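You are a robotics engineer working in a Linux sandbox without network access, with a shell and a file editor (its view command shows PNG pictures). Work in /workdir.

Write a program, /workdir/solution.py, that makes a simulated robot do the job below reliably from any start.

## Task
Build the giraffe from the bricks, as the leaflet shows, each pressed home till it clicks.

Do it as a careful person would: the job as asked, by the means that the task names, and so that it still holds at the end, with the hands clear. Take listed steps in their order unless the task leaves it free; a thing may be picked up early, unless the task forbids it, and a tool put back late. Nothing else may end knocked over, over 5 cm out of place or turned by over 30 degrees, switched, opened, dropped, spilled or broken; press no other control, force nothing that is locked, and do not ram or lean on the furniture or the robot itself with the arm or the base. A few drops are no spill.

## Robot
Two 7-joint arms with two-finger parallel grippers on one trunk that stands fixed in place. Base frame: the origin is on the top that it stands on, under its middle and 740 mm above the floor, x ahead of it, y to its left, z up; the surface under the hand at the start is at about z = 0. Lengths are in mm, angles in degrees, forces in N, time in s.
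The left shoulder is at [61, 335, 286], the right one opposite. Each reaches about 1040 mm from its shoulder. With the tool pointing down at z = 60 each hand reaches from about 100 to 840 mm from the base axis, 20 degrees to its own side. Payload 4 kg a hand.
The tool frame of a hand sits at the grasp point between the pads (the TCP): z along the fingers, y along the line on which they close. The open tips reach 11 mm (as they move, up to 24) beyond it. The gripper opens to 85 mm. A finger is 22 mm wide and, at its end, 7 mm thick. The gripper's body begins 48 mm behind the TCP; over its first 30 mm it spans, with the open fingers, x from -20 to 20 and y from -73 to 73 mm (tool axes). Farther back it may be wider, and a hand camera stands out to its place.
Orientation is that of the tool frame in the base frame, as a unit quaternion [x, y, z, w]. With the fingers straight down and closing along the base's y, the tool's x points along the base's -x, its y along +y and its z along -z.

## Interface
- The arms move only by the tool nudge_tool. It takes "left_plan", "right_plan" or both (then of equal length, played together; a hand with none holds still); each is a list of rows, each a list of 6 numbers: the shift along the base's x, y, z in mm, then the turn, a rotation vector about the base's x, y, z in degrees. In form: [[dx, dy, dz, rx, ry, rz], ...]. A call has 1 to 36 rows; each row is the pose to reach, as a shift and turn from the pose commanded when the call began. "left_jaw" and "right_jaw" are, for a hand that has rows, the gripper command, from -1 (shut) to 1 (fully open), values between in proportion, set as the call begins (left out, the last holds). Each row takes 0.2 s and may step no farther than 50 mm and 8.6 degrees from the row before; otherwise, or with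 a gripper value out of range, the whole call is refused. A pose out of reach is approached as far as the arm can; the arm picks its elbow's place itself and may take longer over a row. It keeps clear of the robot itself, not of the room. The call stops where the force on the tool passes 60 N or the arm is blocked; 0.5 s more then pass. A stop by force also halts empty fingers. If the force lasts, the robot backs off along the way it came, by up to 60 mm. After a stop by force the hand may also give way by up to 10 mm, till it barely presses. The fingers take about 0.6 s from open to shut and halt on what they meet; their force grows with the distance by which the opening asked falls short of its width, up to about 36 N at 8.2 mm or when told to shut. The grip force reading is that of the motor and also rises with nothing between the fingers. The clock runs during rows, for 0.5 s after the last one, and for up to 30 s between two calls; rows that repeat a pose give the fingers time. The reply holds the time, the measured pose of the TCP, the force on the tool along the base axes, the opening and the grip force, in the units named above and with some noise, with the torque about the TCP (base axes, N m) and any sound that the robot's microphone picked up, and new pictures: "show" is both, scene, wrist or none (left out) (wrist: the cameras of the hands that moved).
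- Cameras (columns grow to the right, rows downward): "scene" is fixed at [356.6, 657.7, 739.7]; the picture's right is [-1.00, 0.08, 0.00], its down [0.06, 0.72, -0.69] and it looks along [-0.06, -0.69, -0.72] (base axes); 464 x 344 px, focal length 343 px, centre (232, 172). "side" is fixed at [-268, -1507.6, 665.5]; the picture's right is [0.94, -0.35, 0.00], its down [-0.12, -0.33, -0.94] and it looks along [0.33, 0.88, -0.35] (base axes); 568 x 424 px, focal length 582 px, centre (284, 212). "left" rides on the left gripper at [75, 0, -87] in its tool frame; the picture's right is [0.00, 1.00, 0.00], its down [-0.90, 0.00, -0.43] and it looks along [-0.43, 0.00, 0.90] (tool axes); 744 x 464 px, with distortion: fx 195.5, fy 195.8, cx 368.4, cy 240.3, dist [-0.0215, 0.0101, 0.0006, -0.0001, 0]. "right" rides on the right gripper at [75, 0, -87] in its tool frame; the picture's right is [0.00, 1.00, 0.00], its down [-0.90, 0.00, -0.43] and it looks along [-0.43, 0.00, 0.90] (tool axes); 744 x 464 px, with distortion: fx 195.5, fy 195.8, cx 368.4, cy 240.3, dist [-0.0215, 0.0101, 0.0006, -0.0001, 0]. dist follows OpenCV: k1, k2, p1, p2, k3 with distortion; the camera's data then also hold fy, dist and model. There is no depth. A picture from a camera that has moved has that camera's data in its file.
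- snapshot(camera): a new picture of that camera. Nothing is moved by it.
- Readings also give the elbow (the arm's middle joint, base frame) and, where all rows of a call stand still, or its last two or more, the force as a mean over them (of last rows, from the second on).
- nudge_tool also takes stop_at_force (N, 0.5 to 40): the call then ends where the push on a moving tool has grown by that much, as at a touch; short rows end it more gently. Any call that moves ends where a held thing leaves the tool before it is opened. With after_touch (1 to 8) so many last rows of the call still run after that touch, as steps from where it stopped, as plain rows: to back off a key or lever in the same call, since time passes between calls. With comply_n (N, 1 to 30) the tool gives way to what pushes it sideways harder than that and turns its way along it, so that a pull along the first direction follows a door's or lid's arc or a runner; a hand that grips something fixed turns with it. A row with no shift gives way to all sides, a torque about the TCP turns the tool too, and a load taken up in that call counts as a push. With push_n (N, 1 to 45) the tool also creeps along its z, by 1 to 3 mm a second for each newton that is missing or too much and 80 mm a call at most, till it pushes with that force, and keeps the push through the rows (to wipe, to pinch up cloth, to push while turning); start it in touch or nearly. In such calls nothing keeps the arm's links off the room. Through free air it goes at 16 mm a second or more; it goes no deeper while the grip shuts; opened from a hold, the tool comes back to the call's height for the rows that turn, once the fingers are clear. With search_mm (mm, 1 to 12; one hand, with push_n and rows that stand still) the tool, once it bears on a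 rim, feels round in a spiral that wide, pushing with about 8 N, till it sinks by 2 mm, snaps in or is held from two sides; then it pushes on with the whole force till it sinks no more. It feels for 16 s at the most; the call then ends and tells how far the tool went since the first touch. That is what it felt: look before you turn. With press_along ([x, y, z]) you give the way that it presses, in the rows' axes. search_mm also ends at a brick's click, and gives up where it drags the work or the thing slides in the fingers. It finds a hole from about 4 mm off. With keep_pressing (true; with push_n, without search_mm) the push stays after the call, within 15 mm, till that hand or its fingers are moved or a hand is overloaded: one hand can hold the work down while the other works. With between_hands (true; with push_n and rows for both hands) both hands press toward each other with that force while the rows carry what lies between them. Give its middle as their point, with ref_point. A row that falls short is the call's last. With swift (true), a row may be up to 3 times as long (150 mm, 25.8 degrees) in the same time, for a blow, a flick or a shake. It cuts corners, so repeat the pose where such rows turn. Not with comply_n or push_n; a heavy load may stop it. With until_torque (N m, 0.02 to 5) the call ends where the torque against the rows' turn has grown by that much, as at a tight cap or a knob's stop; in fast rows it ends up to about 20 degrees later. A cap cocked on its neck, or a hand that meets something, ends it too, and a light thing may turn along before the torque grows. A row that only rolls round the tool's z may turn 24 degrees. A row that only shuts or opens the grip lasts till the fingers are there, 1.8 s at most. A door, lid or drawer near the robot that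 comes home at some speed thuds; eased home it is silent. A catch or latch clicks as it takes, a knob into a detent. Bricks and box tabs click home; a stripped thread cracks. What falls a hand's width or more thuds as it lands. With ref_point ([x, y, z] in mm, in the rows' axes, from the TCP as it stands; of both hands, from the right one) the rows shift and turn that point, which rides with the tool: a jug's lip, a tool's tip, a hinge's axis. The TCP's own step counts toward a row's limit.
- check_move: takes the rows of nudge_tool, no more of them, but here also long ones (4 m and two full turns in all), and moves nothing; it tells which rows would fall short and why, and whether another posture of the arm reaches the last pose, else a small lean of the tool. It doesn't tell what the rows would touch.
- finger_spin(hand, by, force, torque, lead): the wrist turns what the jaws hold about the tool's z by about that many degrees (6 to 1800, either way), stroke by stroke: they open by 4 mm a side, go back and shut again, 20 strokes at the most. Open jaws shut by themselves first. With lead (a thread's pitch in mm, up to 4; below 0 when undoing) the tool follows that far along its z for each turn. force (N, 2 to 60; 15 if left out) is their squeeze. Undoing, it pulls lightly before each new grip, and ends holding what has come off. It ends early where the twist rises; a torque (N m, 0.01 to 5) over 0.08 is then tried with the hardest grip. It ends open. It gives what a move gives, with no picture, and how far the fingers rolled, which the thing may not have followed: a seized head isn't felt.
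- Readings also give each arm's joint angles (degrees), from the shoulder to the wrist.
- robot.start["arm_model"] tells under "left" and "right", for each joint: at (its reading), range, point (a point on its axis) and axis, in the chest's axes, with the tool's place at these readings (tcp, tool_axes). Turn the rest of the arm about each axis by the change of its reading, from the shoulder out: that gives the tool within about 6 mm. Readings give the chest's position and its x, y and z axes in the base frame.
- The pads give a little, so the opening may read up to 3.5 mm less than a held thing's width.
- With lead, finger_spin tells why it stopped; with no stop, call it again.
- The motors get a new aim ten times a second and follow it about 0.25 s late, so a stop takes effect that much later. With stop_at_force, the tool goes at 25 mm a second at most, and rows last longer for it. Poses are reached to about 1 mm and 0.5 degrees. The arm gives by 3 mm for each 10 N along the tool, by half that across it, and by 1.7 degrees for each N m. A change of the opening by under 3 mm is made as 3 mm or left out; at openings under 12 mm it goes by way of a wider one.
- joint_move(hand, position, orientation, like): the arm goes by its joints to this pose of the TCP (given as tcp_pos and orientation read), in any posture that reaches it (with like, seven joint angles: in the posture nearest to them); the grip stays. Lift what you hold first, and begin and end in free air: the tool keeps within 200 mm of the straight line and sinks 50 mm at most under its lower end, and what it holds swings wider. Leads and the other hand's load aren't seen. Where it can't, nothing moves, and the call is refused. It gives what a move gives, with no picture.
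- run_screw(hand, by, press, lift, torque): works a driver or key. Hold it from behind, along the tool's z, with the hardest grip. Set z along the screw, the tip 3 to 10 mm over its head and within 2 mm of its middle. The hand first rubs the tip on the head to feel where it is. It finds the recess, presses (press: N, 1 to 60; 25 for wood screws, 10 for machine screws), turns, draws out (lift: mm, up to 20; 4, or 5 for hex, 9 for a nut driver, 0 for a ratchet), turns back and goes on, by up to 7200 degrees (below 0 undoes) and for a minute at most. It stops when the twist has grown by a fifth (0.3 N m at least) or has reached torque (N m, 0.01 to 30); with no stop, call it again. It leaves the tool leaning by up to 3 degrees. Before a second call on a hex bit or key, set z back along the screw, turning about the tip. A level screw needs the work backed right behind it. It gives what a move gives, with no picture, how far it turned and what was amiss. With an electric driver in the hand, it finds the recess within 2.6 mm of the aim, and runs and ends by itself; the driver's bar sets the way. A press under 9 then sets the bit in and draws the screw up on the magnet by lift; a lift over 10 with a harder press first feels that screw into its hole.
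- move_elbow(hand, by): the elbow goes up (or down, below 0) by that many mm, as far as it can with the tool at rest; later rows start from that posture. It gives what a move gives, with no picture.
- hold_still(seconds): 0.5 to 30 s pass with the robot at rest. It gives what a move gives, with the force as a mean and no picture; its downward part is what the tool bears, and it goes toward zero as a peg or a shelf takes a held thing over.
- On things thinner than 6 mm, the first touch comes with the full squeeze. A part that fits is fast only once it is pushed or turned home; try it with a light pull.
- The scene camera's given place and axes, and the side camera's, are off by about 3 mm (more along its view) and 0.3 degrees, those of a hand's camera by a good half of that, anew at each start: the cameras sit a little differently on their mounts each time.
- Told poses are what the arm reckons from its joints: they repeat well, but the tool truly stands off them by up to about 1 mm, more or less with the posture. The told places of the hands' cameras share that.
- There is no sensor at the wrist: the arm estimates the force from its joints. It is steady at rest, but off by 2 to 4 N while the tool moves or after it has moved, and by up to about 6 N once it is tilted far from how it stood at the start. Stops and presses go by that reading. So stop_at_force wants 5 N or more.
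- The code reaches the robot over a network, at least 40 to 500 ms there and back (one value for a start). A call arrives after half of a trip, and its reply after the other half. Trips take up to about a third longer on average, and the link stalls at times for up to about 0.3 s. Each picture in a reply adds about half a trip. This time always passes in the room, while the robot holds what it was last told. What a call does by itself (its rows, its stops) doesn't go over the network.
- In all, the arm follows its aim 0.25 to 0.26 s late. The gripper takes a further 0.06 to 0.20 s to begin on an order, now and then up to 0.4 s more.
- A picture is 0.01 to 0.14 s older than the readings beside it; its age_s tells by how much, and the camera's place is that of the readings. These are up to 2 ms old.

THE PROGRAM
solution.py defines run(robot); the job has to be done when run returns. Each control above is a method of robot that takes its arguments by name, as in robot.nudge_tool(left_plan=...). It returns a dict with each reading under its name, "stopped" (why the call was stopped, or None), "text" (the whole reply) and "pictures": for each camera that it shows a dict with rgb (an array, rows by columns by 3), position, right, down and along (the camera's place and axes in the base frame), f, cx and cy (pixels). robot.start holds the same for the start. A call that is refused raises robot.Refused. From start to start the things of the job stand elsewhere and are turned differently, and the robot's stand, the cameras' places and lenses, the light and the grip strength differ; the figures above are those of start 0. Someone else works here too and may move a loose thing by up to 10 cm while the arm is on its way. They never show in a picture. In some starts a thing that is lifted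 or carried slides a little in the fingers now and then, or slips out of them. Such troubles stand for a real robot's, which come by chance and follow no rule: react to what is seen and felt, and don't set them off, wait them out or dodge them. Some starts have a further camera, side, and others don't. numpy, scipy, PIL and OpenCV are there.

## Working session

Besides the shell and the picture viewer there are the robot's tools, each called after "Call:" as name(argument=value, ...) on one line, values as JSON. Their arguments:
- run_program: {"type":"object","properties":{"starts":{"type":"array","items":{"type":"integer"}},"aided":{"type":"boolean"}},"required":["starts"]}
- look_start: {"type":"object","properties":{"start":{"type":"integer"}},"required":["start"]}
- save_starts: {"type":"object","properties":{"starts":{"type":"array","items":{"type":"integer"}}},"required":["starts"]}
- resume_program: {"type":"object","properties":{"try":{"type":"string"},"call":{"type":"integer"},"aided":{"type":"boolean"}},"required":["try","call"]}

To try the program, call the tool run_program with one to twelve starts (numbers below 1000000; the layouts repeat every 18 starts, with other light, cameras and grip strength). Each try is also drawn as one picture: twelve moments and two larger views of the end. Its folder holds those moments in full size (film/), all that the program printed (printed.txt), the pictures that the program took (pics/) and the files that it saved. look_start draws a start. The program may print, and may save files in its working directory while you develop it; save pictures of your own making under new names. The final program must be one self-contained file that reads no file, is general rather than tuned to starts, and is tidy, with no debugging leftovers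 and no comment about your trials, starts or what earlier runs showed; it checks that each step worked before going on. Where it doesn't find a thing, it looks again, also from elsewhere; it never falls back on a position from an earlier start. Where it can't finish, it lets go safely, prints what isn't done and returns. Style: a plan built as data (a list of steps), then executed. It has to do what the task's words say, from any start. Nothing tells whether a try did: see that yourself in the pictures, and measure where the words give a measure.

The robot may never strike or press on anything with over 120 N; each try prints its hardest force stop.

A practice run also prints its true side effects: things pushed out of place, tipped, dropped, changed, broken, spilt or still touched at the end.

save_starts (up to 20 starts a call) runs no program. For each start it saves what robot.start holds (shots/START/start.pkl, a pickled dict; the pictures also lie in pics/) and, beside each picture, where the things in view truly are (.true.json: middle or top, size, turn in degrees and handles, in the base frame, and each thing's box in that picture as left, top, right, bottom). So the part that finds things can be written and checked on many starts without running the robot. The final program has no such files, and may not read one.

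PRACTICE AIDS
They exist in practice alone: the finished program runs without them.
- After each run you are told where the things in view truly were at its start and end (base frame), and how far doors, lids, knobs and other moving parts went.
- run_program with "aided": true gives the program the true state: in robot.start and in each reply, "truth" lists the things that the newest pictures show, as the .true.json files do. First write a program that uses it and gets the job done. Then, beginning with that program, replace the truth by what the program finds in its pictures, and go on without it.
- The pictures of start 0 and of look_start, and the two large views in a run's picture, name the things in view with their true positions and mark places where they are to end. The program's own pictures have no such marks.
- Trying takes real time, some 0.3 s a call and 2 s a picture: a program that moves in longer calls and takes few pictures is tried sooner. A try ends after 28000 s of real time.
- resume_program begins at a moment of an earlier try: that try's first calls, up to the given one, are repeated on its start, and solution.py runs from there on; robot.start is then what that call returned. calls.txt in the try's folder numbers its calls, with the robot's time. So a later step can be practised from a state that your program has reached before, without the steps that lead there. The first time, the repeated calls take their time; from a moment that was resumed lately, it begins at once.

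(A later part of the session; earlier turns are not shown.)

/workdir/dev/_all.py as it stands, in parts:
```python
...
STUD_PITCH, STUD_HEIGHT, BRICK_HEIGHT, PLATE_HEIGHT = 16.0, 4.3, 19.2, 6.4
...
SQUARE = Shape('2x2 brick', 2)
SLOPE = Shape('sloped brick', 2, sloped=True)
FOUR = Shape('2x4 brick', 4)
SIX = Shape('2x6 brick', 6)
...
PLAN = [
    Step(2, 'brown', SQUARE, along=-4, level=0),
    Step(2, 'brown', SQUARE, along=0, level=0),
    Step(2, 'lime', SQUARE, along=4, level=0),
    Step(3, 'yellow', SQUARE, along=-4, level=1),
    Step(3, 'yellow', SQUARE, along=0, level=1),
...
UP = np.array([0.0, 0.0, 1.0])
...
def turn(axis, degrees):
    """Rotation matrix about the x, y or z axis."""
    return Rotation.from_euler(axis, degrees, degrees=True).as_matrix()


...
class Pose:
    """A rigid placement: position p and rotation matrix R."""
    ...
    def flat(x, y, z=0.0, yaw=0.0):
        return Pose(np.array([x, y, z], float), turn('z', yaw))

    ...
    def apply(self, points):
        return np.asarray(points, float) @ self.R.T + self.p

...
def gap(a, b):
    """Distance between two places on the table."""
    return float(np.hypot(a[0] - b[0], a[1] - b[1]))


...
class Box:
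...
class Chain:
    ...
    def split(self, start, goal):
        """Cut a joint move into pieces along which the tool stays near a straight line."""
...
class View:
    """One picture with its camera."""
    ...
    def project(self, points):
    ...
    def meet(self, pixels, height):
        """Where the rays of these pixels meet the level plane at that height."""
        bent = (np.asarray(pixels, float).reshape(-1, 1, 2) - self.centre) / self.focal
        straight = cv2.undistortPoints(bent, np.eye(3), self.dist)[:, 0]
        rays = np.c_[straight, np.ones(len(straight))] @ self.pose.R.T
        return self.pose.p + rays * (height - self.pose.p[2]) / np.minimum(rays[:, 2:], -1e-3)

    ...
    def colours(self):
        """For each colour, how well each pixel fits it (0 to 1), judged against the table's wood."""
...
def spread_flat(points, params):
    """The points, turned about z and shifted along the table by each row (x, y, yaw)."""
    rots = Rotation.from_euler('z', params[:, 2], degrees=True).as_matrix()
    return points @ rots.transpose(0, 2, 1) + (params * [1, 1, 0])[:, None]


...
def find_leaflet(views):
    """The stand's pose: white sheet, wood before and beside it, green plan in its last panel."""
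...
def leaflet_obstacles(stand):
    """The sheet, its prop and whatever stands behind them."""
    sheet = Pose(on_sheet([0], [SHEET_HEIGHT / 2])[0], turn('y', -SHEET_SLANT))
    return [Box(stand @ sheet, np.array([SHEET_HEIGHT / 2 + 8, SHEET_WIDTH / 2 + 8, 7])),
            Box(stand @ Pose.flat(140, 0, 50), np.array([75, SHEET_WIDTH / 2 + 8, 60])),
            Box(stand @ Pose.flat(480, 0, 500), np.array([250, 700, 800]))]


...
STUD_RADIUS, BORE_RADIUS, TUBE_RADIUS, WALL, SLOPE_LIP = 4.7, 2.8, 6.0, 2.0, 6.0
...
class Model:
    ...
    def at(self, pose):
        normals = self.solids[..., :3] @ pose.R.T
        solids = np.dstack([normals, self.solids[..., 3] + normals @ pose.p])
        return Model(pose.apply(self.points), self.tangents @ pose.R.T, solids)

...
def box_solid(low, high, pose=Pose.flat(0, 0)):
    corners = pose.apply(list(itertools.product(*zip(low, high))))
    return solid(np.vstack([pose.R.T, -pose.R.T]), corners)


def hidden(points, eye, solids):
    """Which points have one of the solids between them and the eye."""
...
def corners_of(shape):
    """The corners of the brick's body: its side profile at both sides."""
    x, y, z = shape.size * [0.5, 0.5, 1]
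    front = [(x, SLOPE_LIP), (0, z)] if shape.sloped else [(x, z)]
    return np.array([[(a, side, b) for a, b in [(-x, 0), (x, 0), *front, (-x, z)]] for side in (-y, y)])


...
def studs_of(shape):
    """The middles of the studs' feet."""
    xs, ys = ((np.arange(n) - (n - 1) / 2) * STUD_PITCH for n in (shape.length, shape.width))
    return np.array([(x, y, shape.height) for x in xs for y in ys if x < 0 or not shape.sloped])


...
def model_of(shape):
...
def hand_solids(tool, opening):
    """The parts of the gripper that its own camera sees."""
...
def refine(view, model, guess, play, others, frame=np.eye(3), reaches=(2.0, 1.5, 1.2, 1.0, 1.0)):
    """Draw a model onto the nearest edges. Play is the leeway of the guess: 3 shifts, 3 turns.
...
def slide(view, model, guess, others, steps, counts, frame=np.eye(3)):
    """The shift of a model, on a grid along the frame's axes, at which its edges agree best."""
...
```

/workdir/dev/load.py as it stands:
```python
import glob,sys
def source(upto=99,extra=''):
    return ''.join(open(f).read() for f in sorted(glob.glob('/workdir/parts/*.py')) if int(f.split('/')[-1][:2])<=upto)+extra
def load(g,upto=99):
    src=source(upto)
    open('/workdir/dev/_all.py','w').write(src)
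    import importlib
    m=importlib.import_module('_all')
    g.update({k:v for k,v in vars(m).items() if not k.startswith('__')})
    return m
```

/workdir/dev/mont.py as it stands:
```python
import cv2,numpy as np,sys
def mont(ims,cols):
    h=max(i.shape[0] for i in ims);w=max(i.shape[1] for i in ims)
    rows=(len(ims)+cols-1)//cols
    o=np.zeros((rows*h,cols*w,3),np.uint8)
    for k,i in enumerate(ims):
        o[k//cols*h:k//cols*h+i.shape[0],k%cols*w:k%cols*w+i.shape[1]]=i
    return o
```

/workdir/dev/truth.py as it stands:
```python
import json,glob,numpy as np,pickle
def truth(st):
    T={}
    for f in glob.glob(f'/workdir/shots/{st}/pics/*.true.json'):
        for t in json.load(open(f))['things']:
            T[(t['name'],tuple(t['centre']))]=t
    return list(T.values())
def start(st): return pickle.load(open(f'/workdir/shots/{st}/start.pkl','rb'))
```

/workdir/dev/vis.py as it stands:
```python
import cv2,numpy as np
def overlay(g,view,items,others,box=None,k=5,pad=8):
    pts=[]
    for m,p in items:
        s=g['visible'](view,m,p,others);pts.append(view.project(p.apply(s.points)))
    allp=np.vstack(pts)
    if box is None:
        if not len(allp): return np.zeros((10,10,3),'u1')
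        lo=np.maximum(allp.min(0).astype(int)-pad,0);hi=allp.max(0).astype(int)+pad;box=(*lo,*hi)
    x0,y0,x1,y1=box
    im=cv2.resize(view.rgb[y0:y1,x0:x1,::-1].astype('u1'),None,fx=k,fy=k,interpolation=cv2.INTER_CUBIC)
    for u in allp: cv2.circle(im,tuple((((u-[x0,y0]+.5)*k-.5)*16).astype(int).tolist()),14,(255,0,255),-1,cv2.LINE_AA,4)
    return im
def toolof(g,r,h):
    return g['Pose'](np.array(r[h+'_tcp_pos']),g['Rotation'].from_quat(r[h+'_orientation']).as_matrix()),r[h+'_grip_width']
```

```bash
cd /workdir; cat > dev/t9.py <<'EOF'
import sys,time;sys.path.insert(0,'dev')
from load import *;M=load(globals());G=vars(M)
from mont import *
from vis import *
import pickle
log=pickle.load(open('runs/007_start0/out.pkl','rb'))
ims=[]
for i in (1,3,6,8,11,13):
    tag,r,u,lv=log[i]
    im=r['pictures']['left']['rgb'][200:310,315:425,::-1]
    im=(255*(im/255.)**0.7).astype('u1')
    ims.append(cv2.resize(im,None,fx=5,fy=5,interpolation=cv2.INTER_CUBIC));print(tag)
cv2.imwrite('view/a.png',mont(ims,3))
EOF
python dev/t9.py
```

```text
near
eased
near
eased
near
eased
```

View /workdir/view/a.png

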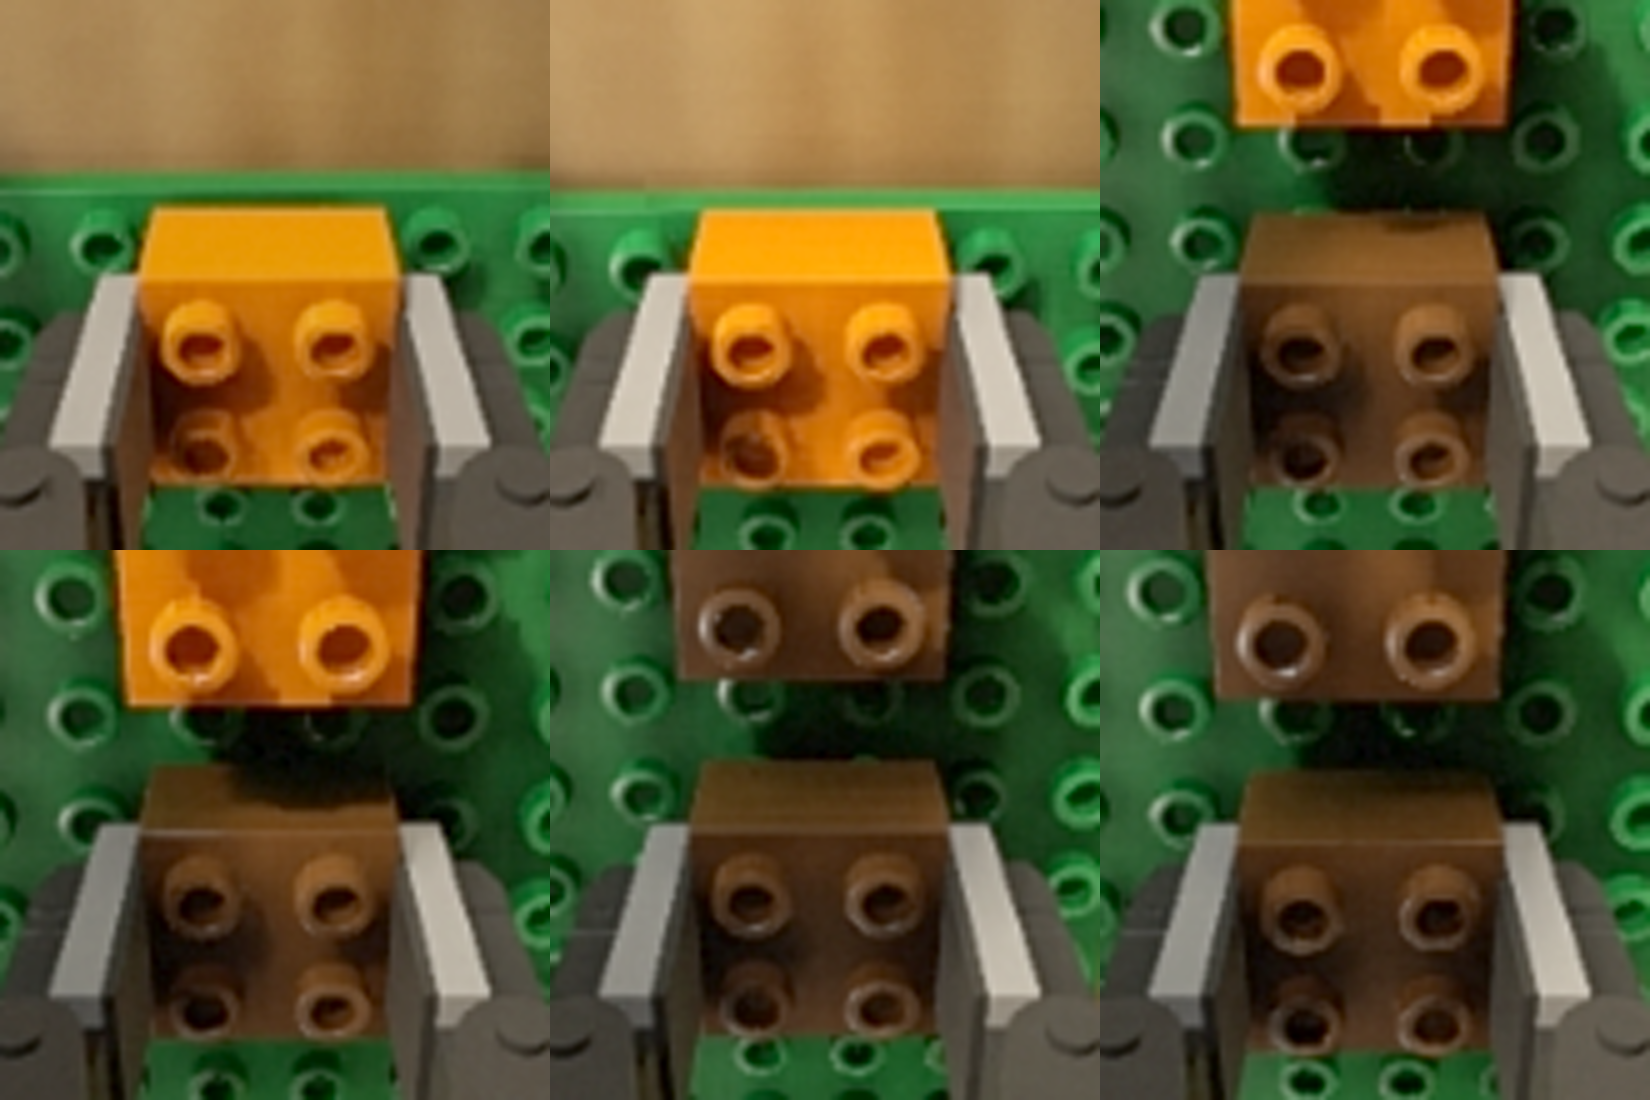

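```bash
cd /workdir; ls -l --time-style=full-iso runs/007_start0 dev/aided3.py | cut -c25-; sed -n 150,165p runs/007_start0/calls.txt | cut -c1-200; python - <<'EOF'
import sys;sys.path.insert(0,'dev')
from truth import *
s=start(0);print(s['arm_model']['left']['range'], s.keys())
for st in range(18):
    T=truth(st);print(st,sorted(set(t['centre'][2] for t in T)),[ (t['name'],t['centre'],t['size']) for t in T if 'brick' not in t['name'] and 'plate' not in t['name']], list(start(st)['pictures']))
EOF
```

```text
 4947 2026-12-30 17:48:15.614466499 +0000 dev/aided3.py



     6858 1970-01-01 00:00:00.000000000 +0000 calls.txt
     4096 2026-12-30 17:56:14.006489369 +0000 film
  1558220 1970-01-01 00:00:00.000000000 +0000 film.png
 36422534 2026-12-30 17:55:54.050488415 +0000 out.pkl
     4096 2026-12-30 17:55:54.017984107 +0000 pics
    21810 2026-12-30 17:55:54.050488415 +0000 printed.txt
    38214 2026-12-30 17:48:34.482650469 +0000 solution.py
150 188.4 s nudge_tool
151 189.8 s nudge_tool
152 191.2 s nudge_tool
153 192.6 s nudge_tool
154 193.9 s nudge_tool
155 195.3 s nudge_tool
156 196.4 s nudge_tool
157 198.0 s nudge_tool
158 199.4 s nudge_tool
159 200.7 s nudge_tool
160 201.9 s nudge_tool
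161 202.9 s nudge_tool
162 204.8 s nudge_tool
163 206.2 s nudge_tool
164 209.3 s nudge_tool
165 211.2 s nudge_tool
[[-175.0, 175.0], [-126.0, 126.0], [-175.0, 175.0], [2.0, 145.0], [-175.0, 175.0], [-117.0, 117.0], [-175.0, 175.0]] dict_keys(['stopped', 'text', 'time', 'left_tcp_pos', 'left_orientation', 'left_wrist_force', 'left_torque', 'left_grip_width', 'left_gripper_force', 'left_joint angles', 'left_elbow', 'right_tcp_pos', 'right_orientation', 'right_wrist_force', 'right_torque', 'right_grip_width', 'right_gripper_force', 'right_joint angles', 'right_elbow', 'chest position', 'chest axes', 'pictures', 'arm_model'])
0 [5.0, 12.0] [] ['scene', 'right', 'left', 'side']
1 [5.0, 12.0] [] ['scene', 'right', 'left', 'side']
2 [5.0, 12.0] [] ['scene', 'right', 'left', 'side']
3 [5.0, 12.0] [] ['scene', 'right', 'left', 'side']
4 [5.0, 12.0] [] ['scene', 'right', 'left', 'side']
5 [5.0, 12.0] [] ['scene', 'right', 'left', 'side']
6 [5.0, 12.0] [] ['scene', 'right', 'left', 'side']
7 [5.0, 12.0] [] ['scene', 'right', 'left', 'side']
8 [5.0, 12.0] [] ['scene', 'right', 'left', 'side']
9 [5.0, 12.0] [] ['scene', 'right', 'left', 'side']
10 [5.0, 12.0] [] ['scene', 'right', 'left', 'side']
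11 [5.0, 12.0] [] ['scene', 'right', 'left', 'side']
12 [5.0, 12.0] [] ['scene', 'right', 'left', 'side']
13 [5.0, 12.0] [] ['scene', 'right', 'left', 'side']
14 [5.0, 12.0] [] ['scene', 'right', 'left', 'side']
15 [5.0, 12.0] [] ['scene', 'right', 'left', 'side']
16 [5.0, 12.0] [] ['scene', 'right', 'left', 'side']
17 [5.0, 12.0] [] ['scene', 'right', 'left', 'side']
```

```bash
cd /workdir; cat > parts/45_find.py <<'EOF'
# ---------------------------------------------------------------------------------------------
# Finding the plate and the loose bricks
# ---------------------------------------------------------------------------------------------

COMPASS = np.array([turn('z', 22.5 * i)[0, :2] for i in range(16)])
GOOD_FIT = 0.4


@lru_cache
def hull_of(shape):
    """The points that span the shape: its corners and the rims of its outer studs."""
    studs = studs_of(shape)
    outer = studs[np.abs(studs[:, 0]) == np.abs(studs[:, 0]).max()]
    rim = np.c_[STUD_RADIUS * COMPASS[::2], np.full(8, STUD_HEIGHT)]
    return np.vstack([*corners_of(shape), *(outer[:, None] + rim)])


@lru_cache
def rests_of(shape):
    """The ways in which the shape can lie with its middle over the origin, upright first."""
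    tips = [('y', 0), ('y', -90), ('y', 180)]
    tips += [('x', 90)] * (shape is not SQUARE) + [('x', -90), ('y', 138)] * shape.sloped
    rests = []
    for rot in itertools.starmap(turn, tips):
        hull = hull_of(shape) @ rot.T
        low, high = hull.min(0), hull.max(0)
        rests.append(Pose(-(low + high * [1, 1, 0]) * [0.5, 0.5, 1], rot))
    return rests


@dataclass(eq=False)
class Brick:
    colour: str
    shape: Shape
    pose: Pose
    score: float = 0.0          # how well it fitted the picture
    seen_from: float = 0.0      # the camera's distance then

    @property
    def hull(self):
        return self.pose.apply(hull_of(self.shape))

    @property
    def box(self):
        size = self.shape.size + STUD_HEIGHT * UP
        return Box(self.pose @ Pose.flat(0, 0, size[2] / 2), size / 2)

    @property
    def middle(self):
        return self.box.pose.p

    @property
    def upright(self):
        return self.pose.R[2, 2] > 0.995

    @property
    def model(self):
        return model_of(self.shape).at(self.pose)

    def is_for(self, step):
        return (self.colour, self.shape) == (step.colour, step.shape)


def silhouette(view, points):
    """The mask of the pixels that a convex thing covers."""
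    mask = np.zeros(view.rgb.shape[:2], np.uint8)
    outline = cv2.convexHull(np.int32(view.project(points).clip(-2000, 2000) * 16))
    return cv2.fillConvexPoly(mask, outline, 1, shift=4) > 0


def blobs(view, colour, taken):
    """The pixels of each patch of that colour, leaving out what is taken."""
    mask = np.uint8((view.colours[colour] > 0.4) & ~taken)
    mask = cv2.morphologyEx(mask, cv2.MORPH_CLOSE, np.ones((3, 3), np.uint8))
    mask = cv2.morphologyEx(mask, cv2.MORPH_OPEN, np.ones((3, 3), np.uint8))
    count, labels, stats, _ = cv2.connectedComponentsWithStats(mask)
    return [np.argwhere(labels == i)[:, ::-1] for i in range(1, count) if stats[i, cv2.CC_STAT_AREA] > 25]


def outline_guesses(view, blob, shape, rest, floor):
    """The poses in which the shape, lying that way, best matches a patch: (misfit in mm, pose)."""
    centre = blob.mean(0)
    level = floor + rest.apply(hull_of(shape))[:, 2].max() / 2
    place = view.meet(centre, level)[0]
    pixel = np.linalg.norm(view.meet(centre + [1, 0], level)[0] - place)
    period = 360 // len(shape.same_turns) if rest.R[2, 2] ** 2 > 0.99 else 360
    params = np.array([(*place[:2], yaw) for yaw in range(0, period, 6)])
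    reach = (blob @ COMPASS.T).max(0) + 0.3
    for _ in range(2):
        hulls = spread_flat(rest.apply(hull_of(shape)), params) + floor * UP
        miss = reach - (view.project(hulls) @ COMPASS.T).max(1)
        shift = miss @ COMPASS / 8
        params[:, :2] += (view.meet(centre + shift, level) - place)[:, :2]
    misfit = np.abs(miss - shift @ COMPASS.T).mean(1) * pixel
    dips = (misfit <= np.roll(misfit, 1)) & (misfit <= np.roll(misfit, -1))
    return [(misfit[i], Pose.flat(*params[i, :2], floor, params[i, 2]) @ rest) for i in np.flatnonzero(dips)]


def identify(view, blob, colour, floor, others):
    """The brick that best explains a patch of colour, or None."""
    shapes = dict.fromkeys(step.shape for step in PLAN if step.colour == colour)
    best = None
    for lying in (slice(1), slice(1, None)):
        guesses = sorted(((misfit, shape, pose) for shape in shapes for rest in rests_of(shape)[lying]
                          for misfit, pose in outline_guesses(view, blob, shape, rest, floor)),
                         key=lambda guess: guess[0])
        for misfit, shape, pose in guesses[:8]:
            if misfit > min(2 * guesses[0][0] + 1.5, 9):
                break
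            model = model_of(shape)
            pose, _ = slide(view, model, pose, others, (1.2, 1.2, 0), (4, 4, 0))
            pose, score = refine(view, model, pose, (3, 3, 1.5, 0.7, 0.7, 6), others)
            score -= 0.015 * misfit
            if best is None or score > best.score:
                best = Brick(colour, shape, pose, score, float(np.linalg.norm(pose.p - view.pose.p)))
        if best and best.score > 0.62:
            break
    return best


EOF
cat > dev/t10.py <<'EOF'
import sys,time;sys.path.insert(0,'dev')
from load import *;M=load(globals());G=vars(M)
from mont import *
from vis import *
from truth import *
import pickle
def kind(t):
    n=t['name'];c='lime' if 'light green' in n else n.split()[0]
    return c,(SLOPE if 'sloped' in n else FOUR if 'four' in n else SIX if 'six' in n else SQUARE)
rows=[];bad=[];t0=time.time()
for st in map(int,sys.argv[1:]):
    s=start(st);T=[t for t in truth(st) if 'brick' in t['name']]
    stand=find_leaflet([View(s['pictures'][k]) for k in('scene','left','right')])
    leaf=np.array([box_solid(-b.half,b.half,b.pose) for b in leaflet_obstacles(stand)])
    for h in('left','right'):
        v=View(s['pictures'][h]);tool,w=toolof(G,s,h);hs=np.concatenate([hand_solids(tool,w),leaf]);got=set()
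        for c in('yellow','orange','brown','lime'):
            for b in blobs(v,c,np.zeros(v.rgb.shape[:2],bool)):
                p=v.meet(b.mean(0),12)[0];d=np.linalg.norm(p-v.pose.p)
                if d>650 or hidden(p[None],v.pose.p,hs)[0] or (b.min(0)<2).any() or (b.max(0)>v.size-3).any():continue
                k=identify(v,b,c,0,hs)
                t=min(T,key=lambda t:gap(t['centre'],p));near=gap(t['centre'],p)<25
                if near and kind(t)[0]==c: got.add(id(t))
                if k is None:
                    if near: rows.append((st,h,c,'none',d,0,len(b)))
                    continue
                ok=near and kind(t)==(k.colour,k.shape) and k.upright
                per=360/len(k.shape.same_turns);dy=(k.pose.yaw-t['yaw']+per/2)%per-per/2
                ok=ok and abs(dy)<8
                rows.append((st,h,c,'ok' if ok else 'wrong' if near else 'ghost',d,k.score,len(b)))
                if (not ok and k.score>.3) or (ok and k.score<.4):
                    print(rows[-1][:4],round(d),round(k.score,2),t['name'],k.shape.name,k.pose.R[2].round(1),round(dy))
                    bad.append(cv2.resize(overlay(G,v,[(model_of(k.shape),k.pose)],hs,k=6),(260,260)))
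        for t in T:
            c=np.array(t['centre']);u=v.project(c)
            if id(t) not in got and np.linalg.norm(c-v.pose.p)<600 and (u>20).all() and (u<v.size-20).all() and not hidden(c[None],v.pose.p,hs)[0]: print('missed',st,h,t['name'],u.round())
for lab in('ok','wrong','ghost','none'):
    for c in('yellow','orange','brown','lime'):
        x=[r[5] for r in rows if r[3]==lab and r[2]==c]
        if x:print(lab,c,len(x),np.percentile(x,[0,10,50,90,100]).round(2))
print(time.time()-t0)
if bad:cv2.imwrite('view/a.png',mont(bad[:35],7))
EOF
python dev/t10.py 0 1 2 3 4 5
```

```text
(0, 'left', 'yellow', 'wrong') 563 0.59 yellow two-by-two brick 2x2 brick [-0. -0. -1.] 0
(0, 'left', 'yellow', 'wrong') 370 0.52 yellow two-by-two brick sloped brick [-0. -0. -1.] -92
(0, 'left', 'yellow', 'wrong') 415 0.66 yellow two-by-two brick 2x2 brick [ 0. -0. -1.] -2
(0, 'left', 'orange', 'wrong') 492 0.57 orange two-by-two brick 2x2 brick [ 0.  0. -1.] -4
(0, 'left', 'orange', 'wrong') 344 0.57 orange two-by-two brick 2x2 brick [ 0. -0. -1.] 2
(0, 'left', 'brown', 'wrong') 348 0.57 brown two-by-two brick sloped brick [-0.  0.  1.] 92
(0, 'left', 'lime', 'wrong') 408 0.47 light green two-by-two brick sloped brick [ 0. -0. -1.] 1
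(0, 'right', 'yellow', 'wrong') 401 0.54 yellow two-by-two brick sloped brick [ 0.  0. -1.] 1
(0, 'right', 'yellow', 'wrong') 436 0.54 yellow two-by-two brick 2x2 brick [-0.  0. -1.] 0
(0, 'right', 'orange', 'wrong') 557 0.4 orange two-by-two brick 2x2 brick [-0.  0. -1.] -9
(0, 'right', 'brown', 'wrong') 491 0.63 brown two-by-two brick 2x2 brick [ 1.  0. -0.] -6
(0, 'right', 'brown', 'wrong') 544 0.58 brown two-by-two brick sloped brick [ 0.  0. -1.] -92
(0, 'right', 'lime', 'wrong') 396 0.62 light green two-by-two sloped brick sloped brick [ 0.  0. -1.] 91
missed 0 right yellow two-by-four brick [298.  22.]
(1, 'left', 'yellow', 'wrong') 436 0.66 yellow two-by-six brick 2x6 brick [ 1.  0. -0.] -57
(1, 'left', 'yellow', 'wrong') 406 0.41 orange two-by-two brick sloped brick [-0.  1.  0.] 2
(1, 'left', 'yellow', 'wrong') 472 0.57 yellow two-by-two sloped brick sloped brick [-0.  1. -0.] 1
(1, 'left', 'yellow', 'wrong') 435 0.51 yellow two-by-two brick sloped brick [-0. -0. -1.] 178
(1, 'left', 'yellow', 'wrong') 432 0.46 yellow two-by-four brick 2x4 brick [ 0. -0. -1.] 0
(1, 'left', 'yellow', 'wrong') 401 0.57 yellow two-by-two brick sloped brick [-0. -0. -1.] 91
(1, 'left', 'orange', 'wrong') 513 0.52 orange two-by-two brick 2x2 brick [ 0. -0. -1.] -1
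(1, 'left', 'orange', 'wrong') 412 0.51 orange two-by-two brick 2x2 brick [ 1.  0. -0.] 31
(1, 'left', 'brown', 'wrong') 470 0.42 brown two-by-two brick sloped brick [-0. -0. -1.] -90
(1, 'left', 'brown', 'wrong') 386 0.53 brown two-by-two brick 2x2 brick [ 1.  0. -0.] 16
(1, 'left', 'lime', 'wrong') 409 0.42 light green two-by-two brick sloped brick [-0. -0. -1.] -1
(1, 'right', 'yellow', 'wrong') 390 0.53 yellow two-by-two sloped brick sloped brick [-0. -0. -1.] -2
(1, 'right', 'yellow', 'wrong') 433 0.54 yellow two-by-four brick 2x4 brick [-0.  0. -1.] 0
(1, 'right', 'yellow', 'wrong') 560 0.44 yellow two-by-two brick sloped brick [ 0. -0. -1.] -92
(1, 'right', 'orange', 'wrong') 383 0.51 orange two-by-two brick 2x2 brick [ 0.  0. -1.] 1
(1, 'right', 'orange', 'wrong') 444 0.48 orange two-by-two brick 2x2 brick [-0.  0. -1.] -1
(1, 'right', 'brown', 'wrong') 497 0.45 brown two-by-two brick sloped brick [-0.  0.  1.] -7
missed 1 right light green two-by-two sloped brick [331.  22.]
(2, 'left', 'yellow', 'wrong') 353 0.67 yellow two-by-two brick sloped brick [-0.  0. -1.] 91
(2, 'left', 'orange', 'wrong') 423 0.53 orange two-by-two brick 2x2 brick [ 0. -0. -1.] 1
(2, 'left', 'brown', 'wrong') 483 0.58 brown two-by-two brick sloped brick [-0. -0. -1.] 0
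(2, 'left', 'brown', 'wrong') 356 0.47 brown two-by-two brick sloped brick [ 0. -0.  1.] 0
(2, 'right', 'yellow', 'wrong') 469 0.53 yellow two-by-two brick sloped brick [-0. -0. -1.] 1
(2, 'right', 'orange', 'wrong') 375 0.58 orange two-by-two brick 2x2 brick [-0.  0. -1.] 1
(2, 'right', 'brown', 'wrong') 511 0.54 brown two-by-two brick sloped brick [ 0. -0. -1.] 178
(2, 'right', 'lime', 'wrong') 391 0.54 light green two-by-two sloped brick sloped brick [ 0. -0. -1.] -97
(3, 'left', 'yellow', 'wrong') 429 0.58 yellow two-by-two brick sloped brick [ 0. -0. -1.] -180
(3, 'left', 'yellow', 'wrong') 332 0.36 yellow two-by-two sloped brick sloped brick [ 1. -0.  0.] 84
(3, 'left', 'yellow', 'wrong') 323 0.63 yellow two-by-six brick 2x6 brick [ 0.  0. -1.] 1
(3, 'left', 'yellow', 'wrong') 487 0.5 yellow two-by-two brick sloped brick [ 0. -0. -1.] -89
(3, 'left', 'orange', 'wrong') 471 0.33 orange two-by-two brick 2x2 brick [ 0. -0. -1.] 1
(3, 'left', 'lime', 'wrong') 361 0.58 light green two-by-two brick sloped brick [ 0. -0. -1.] -90
(3, 'right', 'yellow', 'wrong') 632 0.63 yellow two-by-two sloped brick sloped brick [-0.  0. -1.] 4
(3, 'right', 'yellow', 'wrong') 561 0.48 yellow two-by-six brick 2x6 brick [ 0. -0. -1.] 0
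(3, 'right', 'yellow', 'wrong') 423 0.63 yellow two-by-two brick sloped brick [ 0. -0. -1.] -92
(3, 'right', 'orange', 'wrong') 453 0.58 orange two-by-two brick 2x2 brick [-0.  0. -1.] 0
missed 3 right yellow two-by-four brick [460.  27.]
(4, 'left', 'yellow', 'wrong') 474 0.58 yellow two-by-six brick 2x6 brick [ 0.  0. -1.] 0
(4, 'left', 'brown', 'wrong') 362 0.33 orange two-by-two brick sloped brick [-0. -1. -0.] -177
(4, 'left', 'brown', 'wrong') 349 0.45 brown two-by-two brick sloped brick [-0. -0. -1.] 89
(4, 'left', 'lime', 'wrong') 326 0.63 light green two-by-two brick sloped brick [-0.  0.  1.] 90
(4, 'right', 'yellow', 'wrong') 434 0.58 yellow two-by-two brick sloped brick [ 0. -0. -1.] -91
(4, 'right', 'yellow', 'wrong') 444 0.6 yellow two-by-two brick sloped brick [-0.  0. -1.] -92
(4, 'right', 'yellow', 'wrong') 563 0.53 yellow two-by-two brick sloped brick [-0.7  0.  -0.7] 1
(4, 'right', 'yellow', 'wrong') 413 0.54 yellow two-by-six brick 2x6 brick [-0. -0. -1.] 0
(4, 'right', 'yellow', 'wrong') 416 0.53 yellow two-by-four brick 2x4 brick [ 0. -0. -1.] -1
(4, 'right', 'orange', 'wrong') 399 0.54 orange two-by-two brick 2x2 brick [ 0. -0. -1.] -2
(4, 'right', 'orange', 'wrong') 489 0.55 orange two-by-two brick 2x2 brick [-0. -0. -1.] 0
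(4, 'right', 'brown', 'wrong') 486 0.55 brown two-by-two brick sloped brick [-0.  0. -1.] -178
(4, 'right', 'brown', 'wrong') 498 0.49 brown two-by-two brick sloped brick [-0.  0.  1.] 175
(4, 'right', 'lime', 'wrong') 533 0.54 light green two-by-two brick sloped brick [ 0. -0. -1.] -1
(5, 'left', 'yellow', 'wrong') 331 0.66 yellow two-by-two brick sloped brick [-0.  0. -1.] -179
(5, 'left', 'yellow', 'wrong') 342 0.61 yellow two-by-two sloped brick sloped brick [-0.  0. -1.] 2
(5, 'left', 'yellow', 'wrong') 365 0.6 yellow two-by-two brick sloped brick [-0.  0. -1.] 180
(5, 'left', 'yellow', 'wrong') 436 0.5 yellow two-by-four brick 2x4 brick [ 0.  0. -1.] 0
(5, 'left', 'yellow', 'wrong') 347 0.55 yellow two-by-six brick 2x6 brick [ 0. -0. -1.] 0
(5, 'left', 'brown', 'wrong') 352 0.46 brown two-by-two brick sloped brick [-0. -0.  1.] 1
(5, 'left', 'brown', 'wrong') 373 0.46 brown two-by-two brick sloped brick [0. 1. 0.] -89
(5, 'left', 'lime', 'wrong') 323 0.61 light green two-by-two brick sloped brick [-0. -0. -1.] 180
(5, 'right', 'yellow', 'wrong') 471 0.47 yellow two-by-four brick 2x4 brick [ 0. -0. -1.] 0
(5, 'right', 'orange', 'wrong') 451 0.61 orange two-by-two brick 2x2 brick [-0.  0. -1.] 0
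(5, 'right', 'orange', 'wrong') 407 0.63 orange two-by-two brick 2x2 brick [-0.  0. -1.] -2
(5, 'right', 'brown', 'wrong') 453 0.57 orange two-by-two brick 2x2 brick [1. 0. 0.] 9
(5, 'right', 'lime', 'wrong') 363 0.58 light green two-by-two sloped brick sloped brick [-0. -0. -1.] -2
missed 5 right yellow two-by-two brick [653. 155.]
ok yellow 9 [0.57 0.57 0.59 0.63 0.64]
ok orange 6 [0.46 0.47 0.51 0.61 0.62]
ok brown 9 [0.41 0.41 0.5  0.62 0.65]
ok lime 6 [0.53 0.54 0.61 0.65 0.65]
wrong yellow 35 [0.36 0.46 0.54 0.65 0.67]
wrong orange 16 [0.27 0.37 0.54 0.6  0.63]
wrong brown 23 [0.13 0.25 0.46 0.58 0.63]
wrong lime 9 [0.42 0.46 0.58 0.62 0.63]
ghost yellow 1 [0.25 0.25 0.25 0.25 0.25]
ghost brown 1 [-0.03 -0.03 -0.03 -0.03 -0.03]
none yellow 2 [0. 0. 0. 0. 0.]
none orange 1 [0. 0. 0. 0. 0.]
none brown 8 [0. 0. 0. 0. 0.]
15.609780311584473
```

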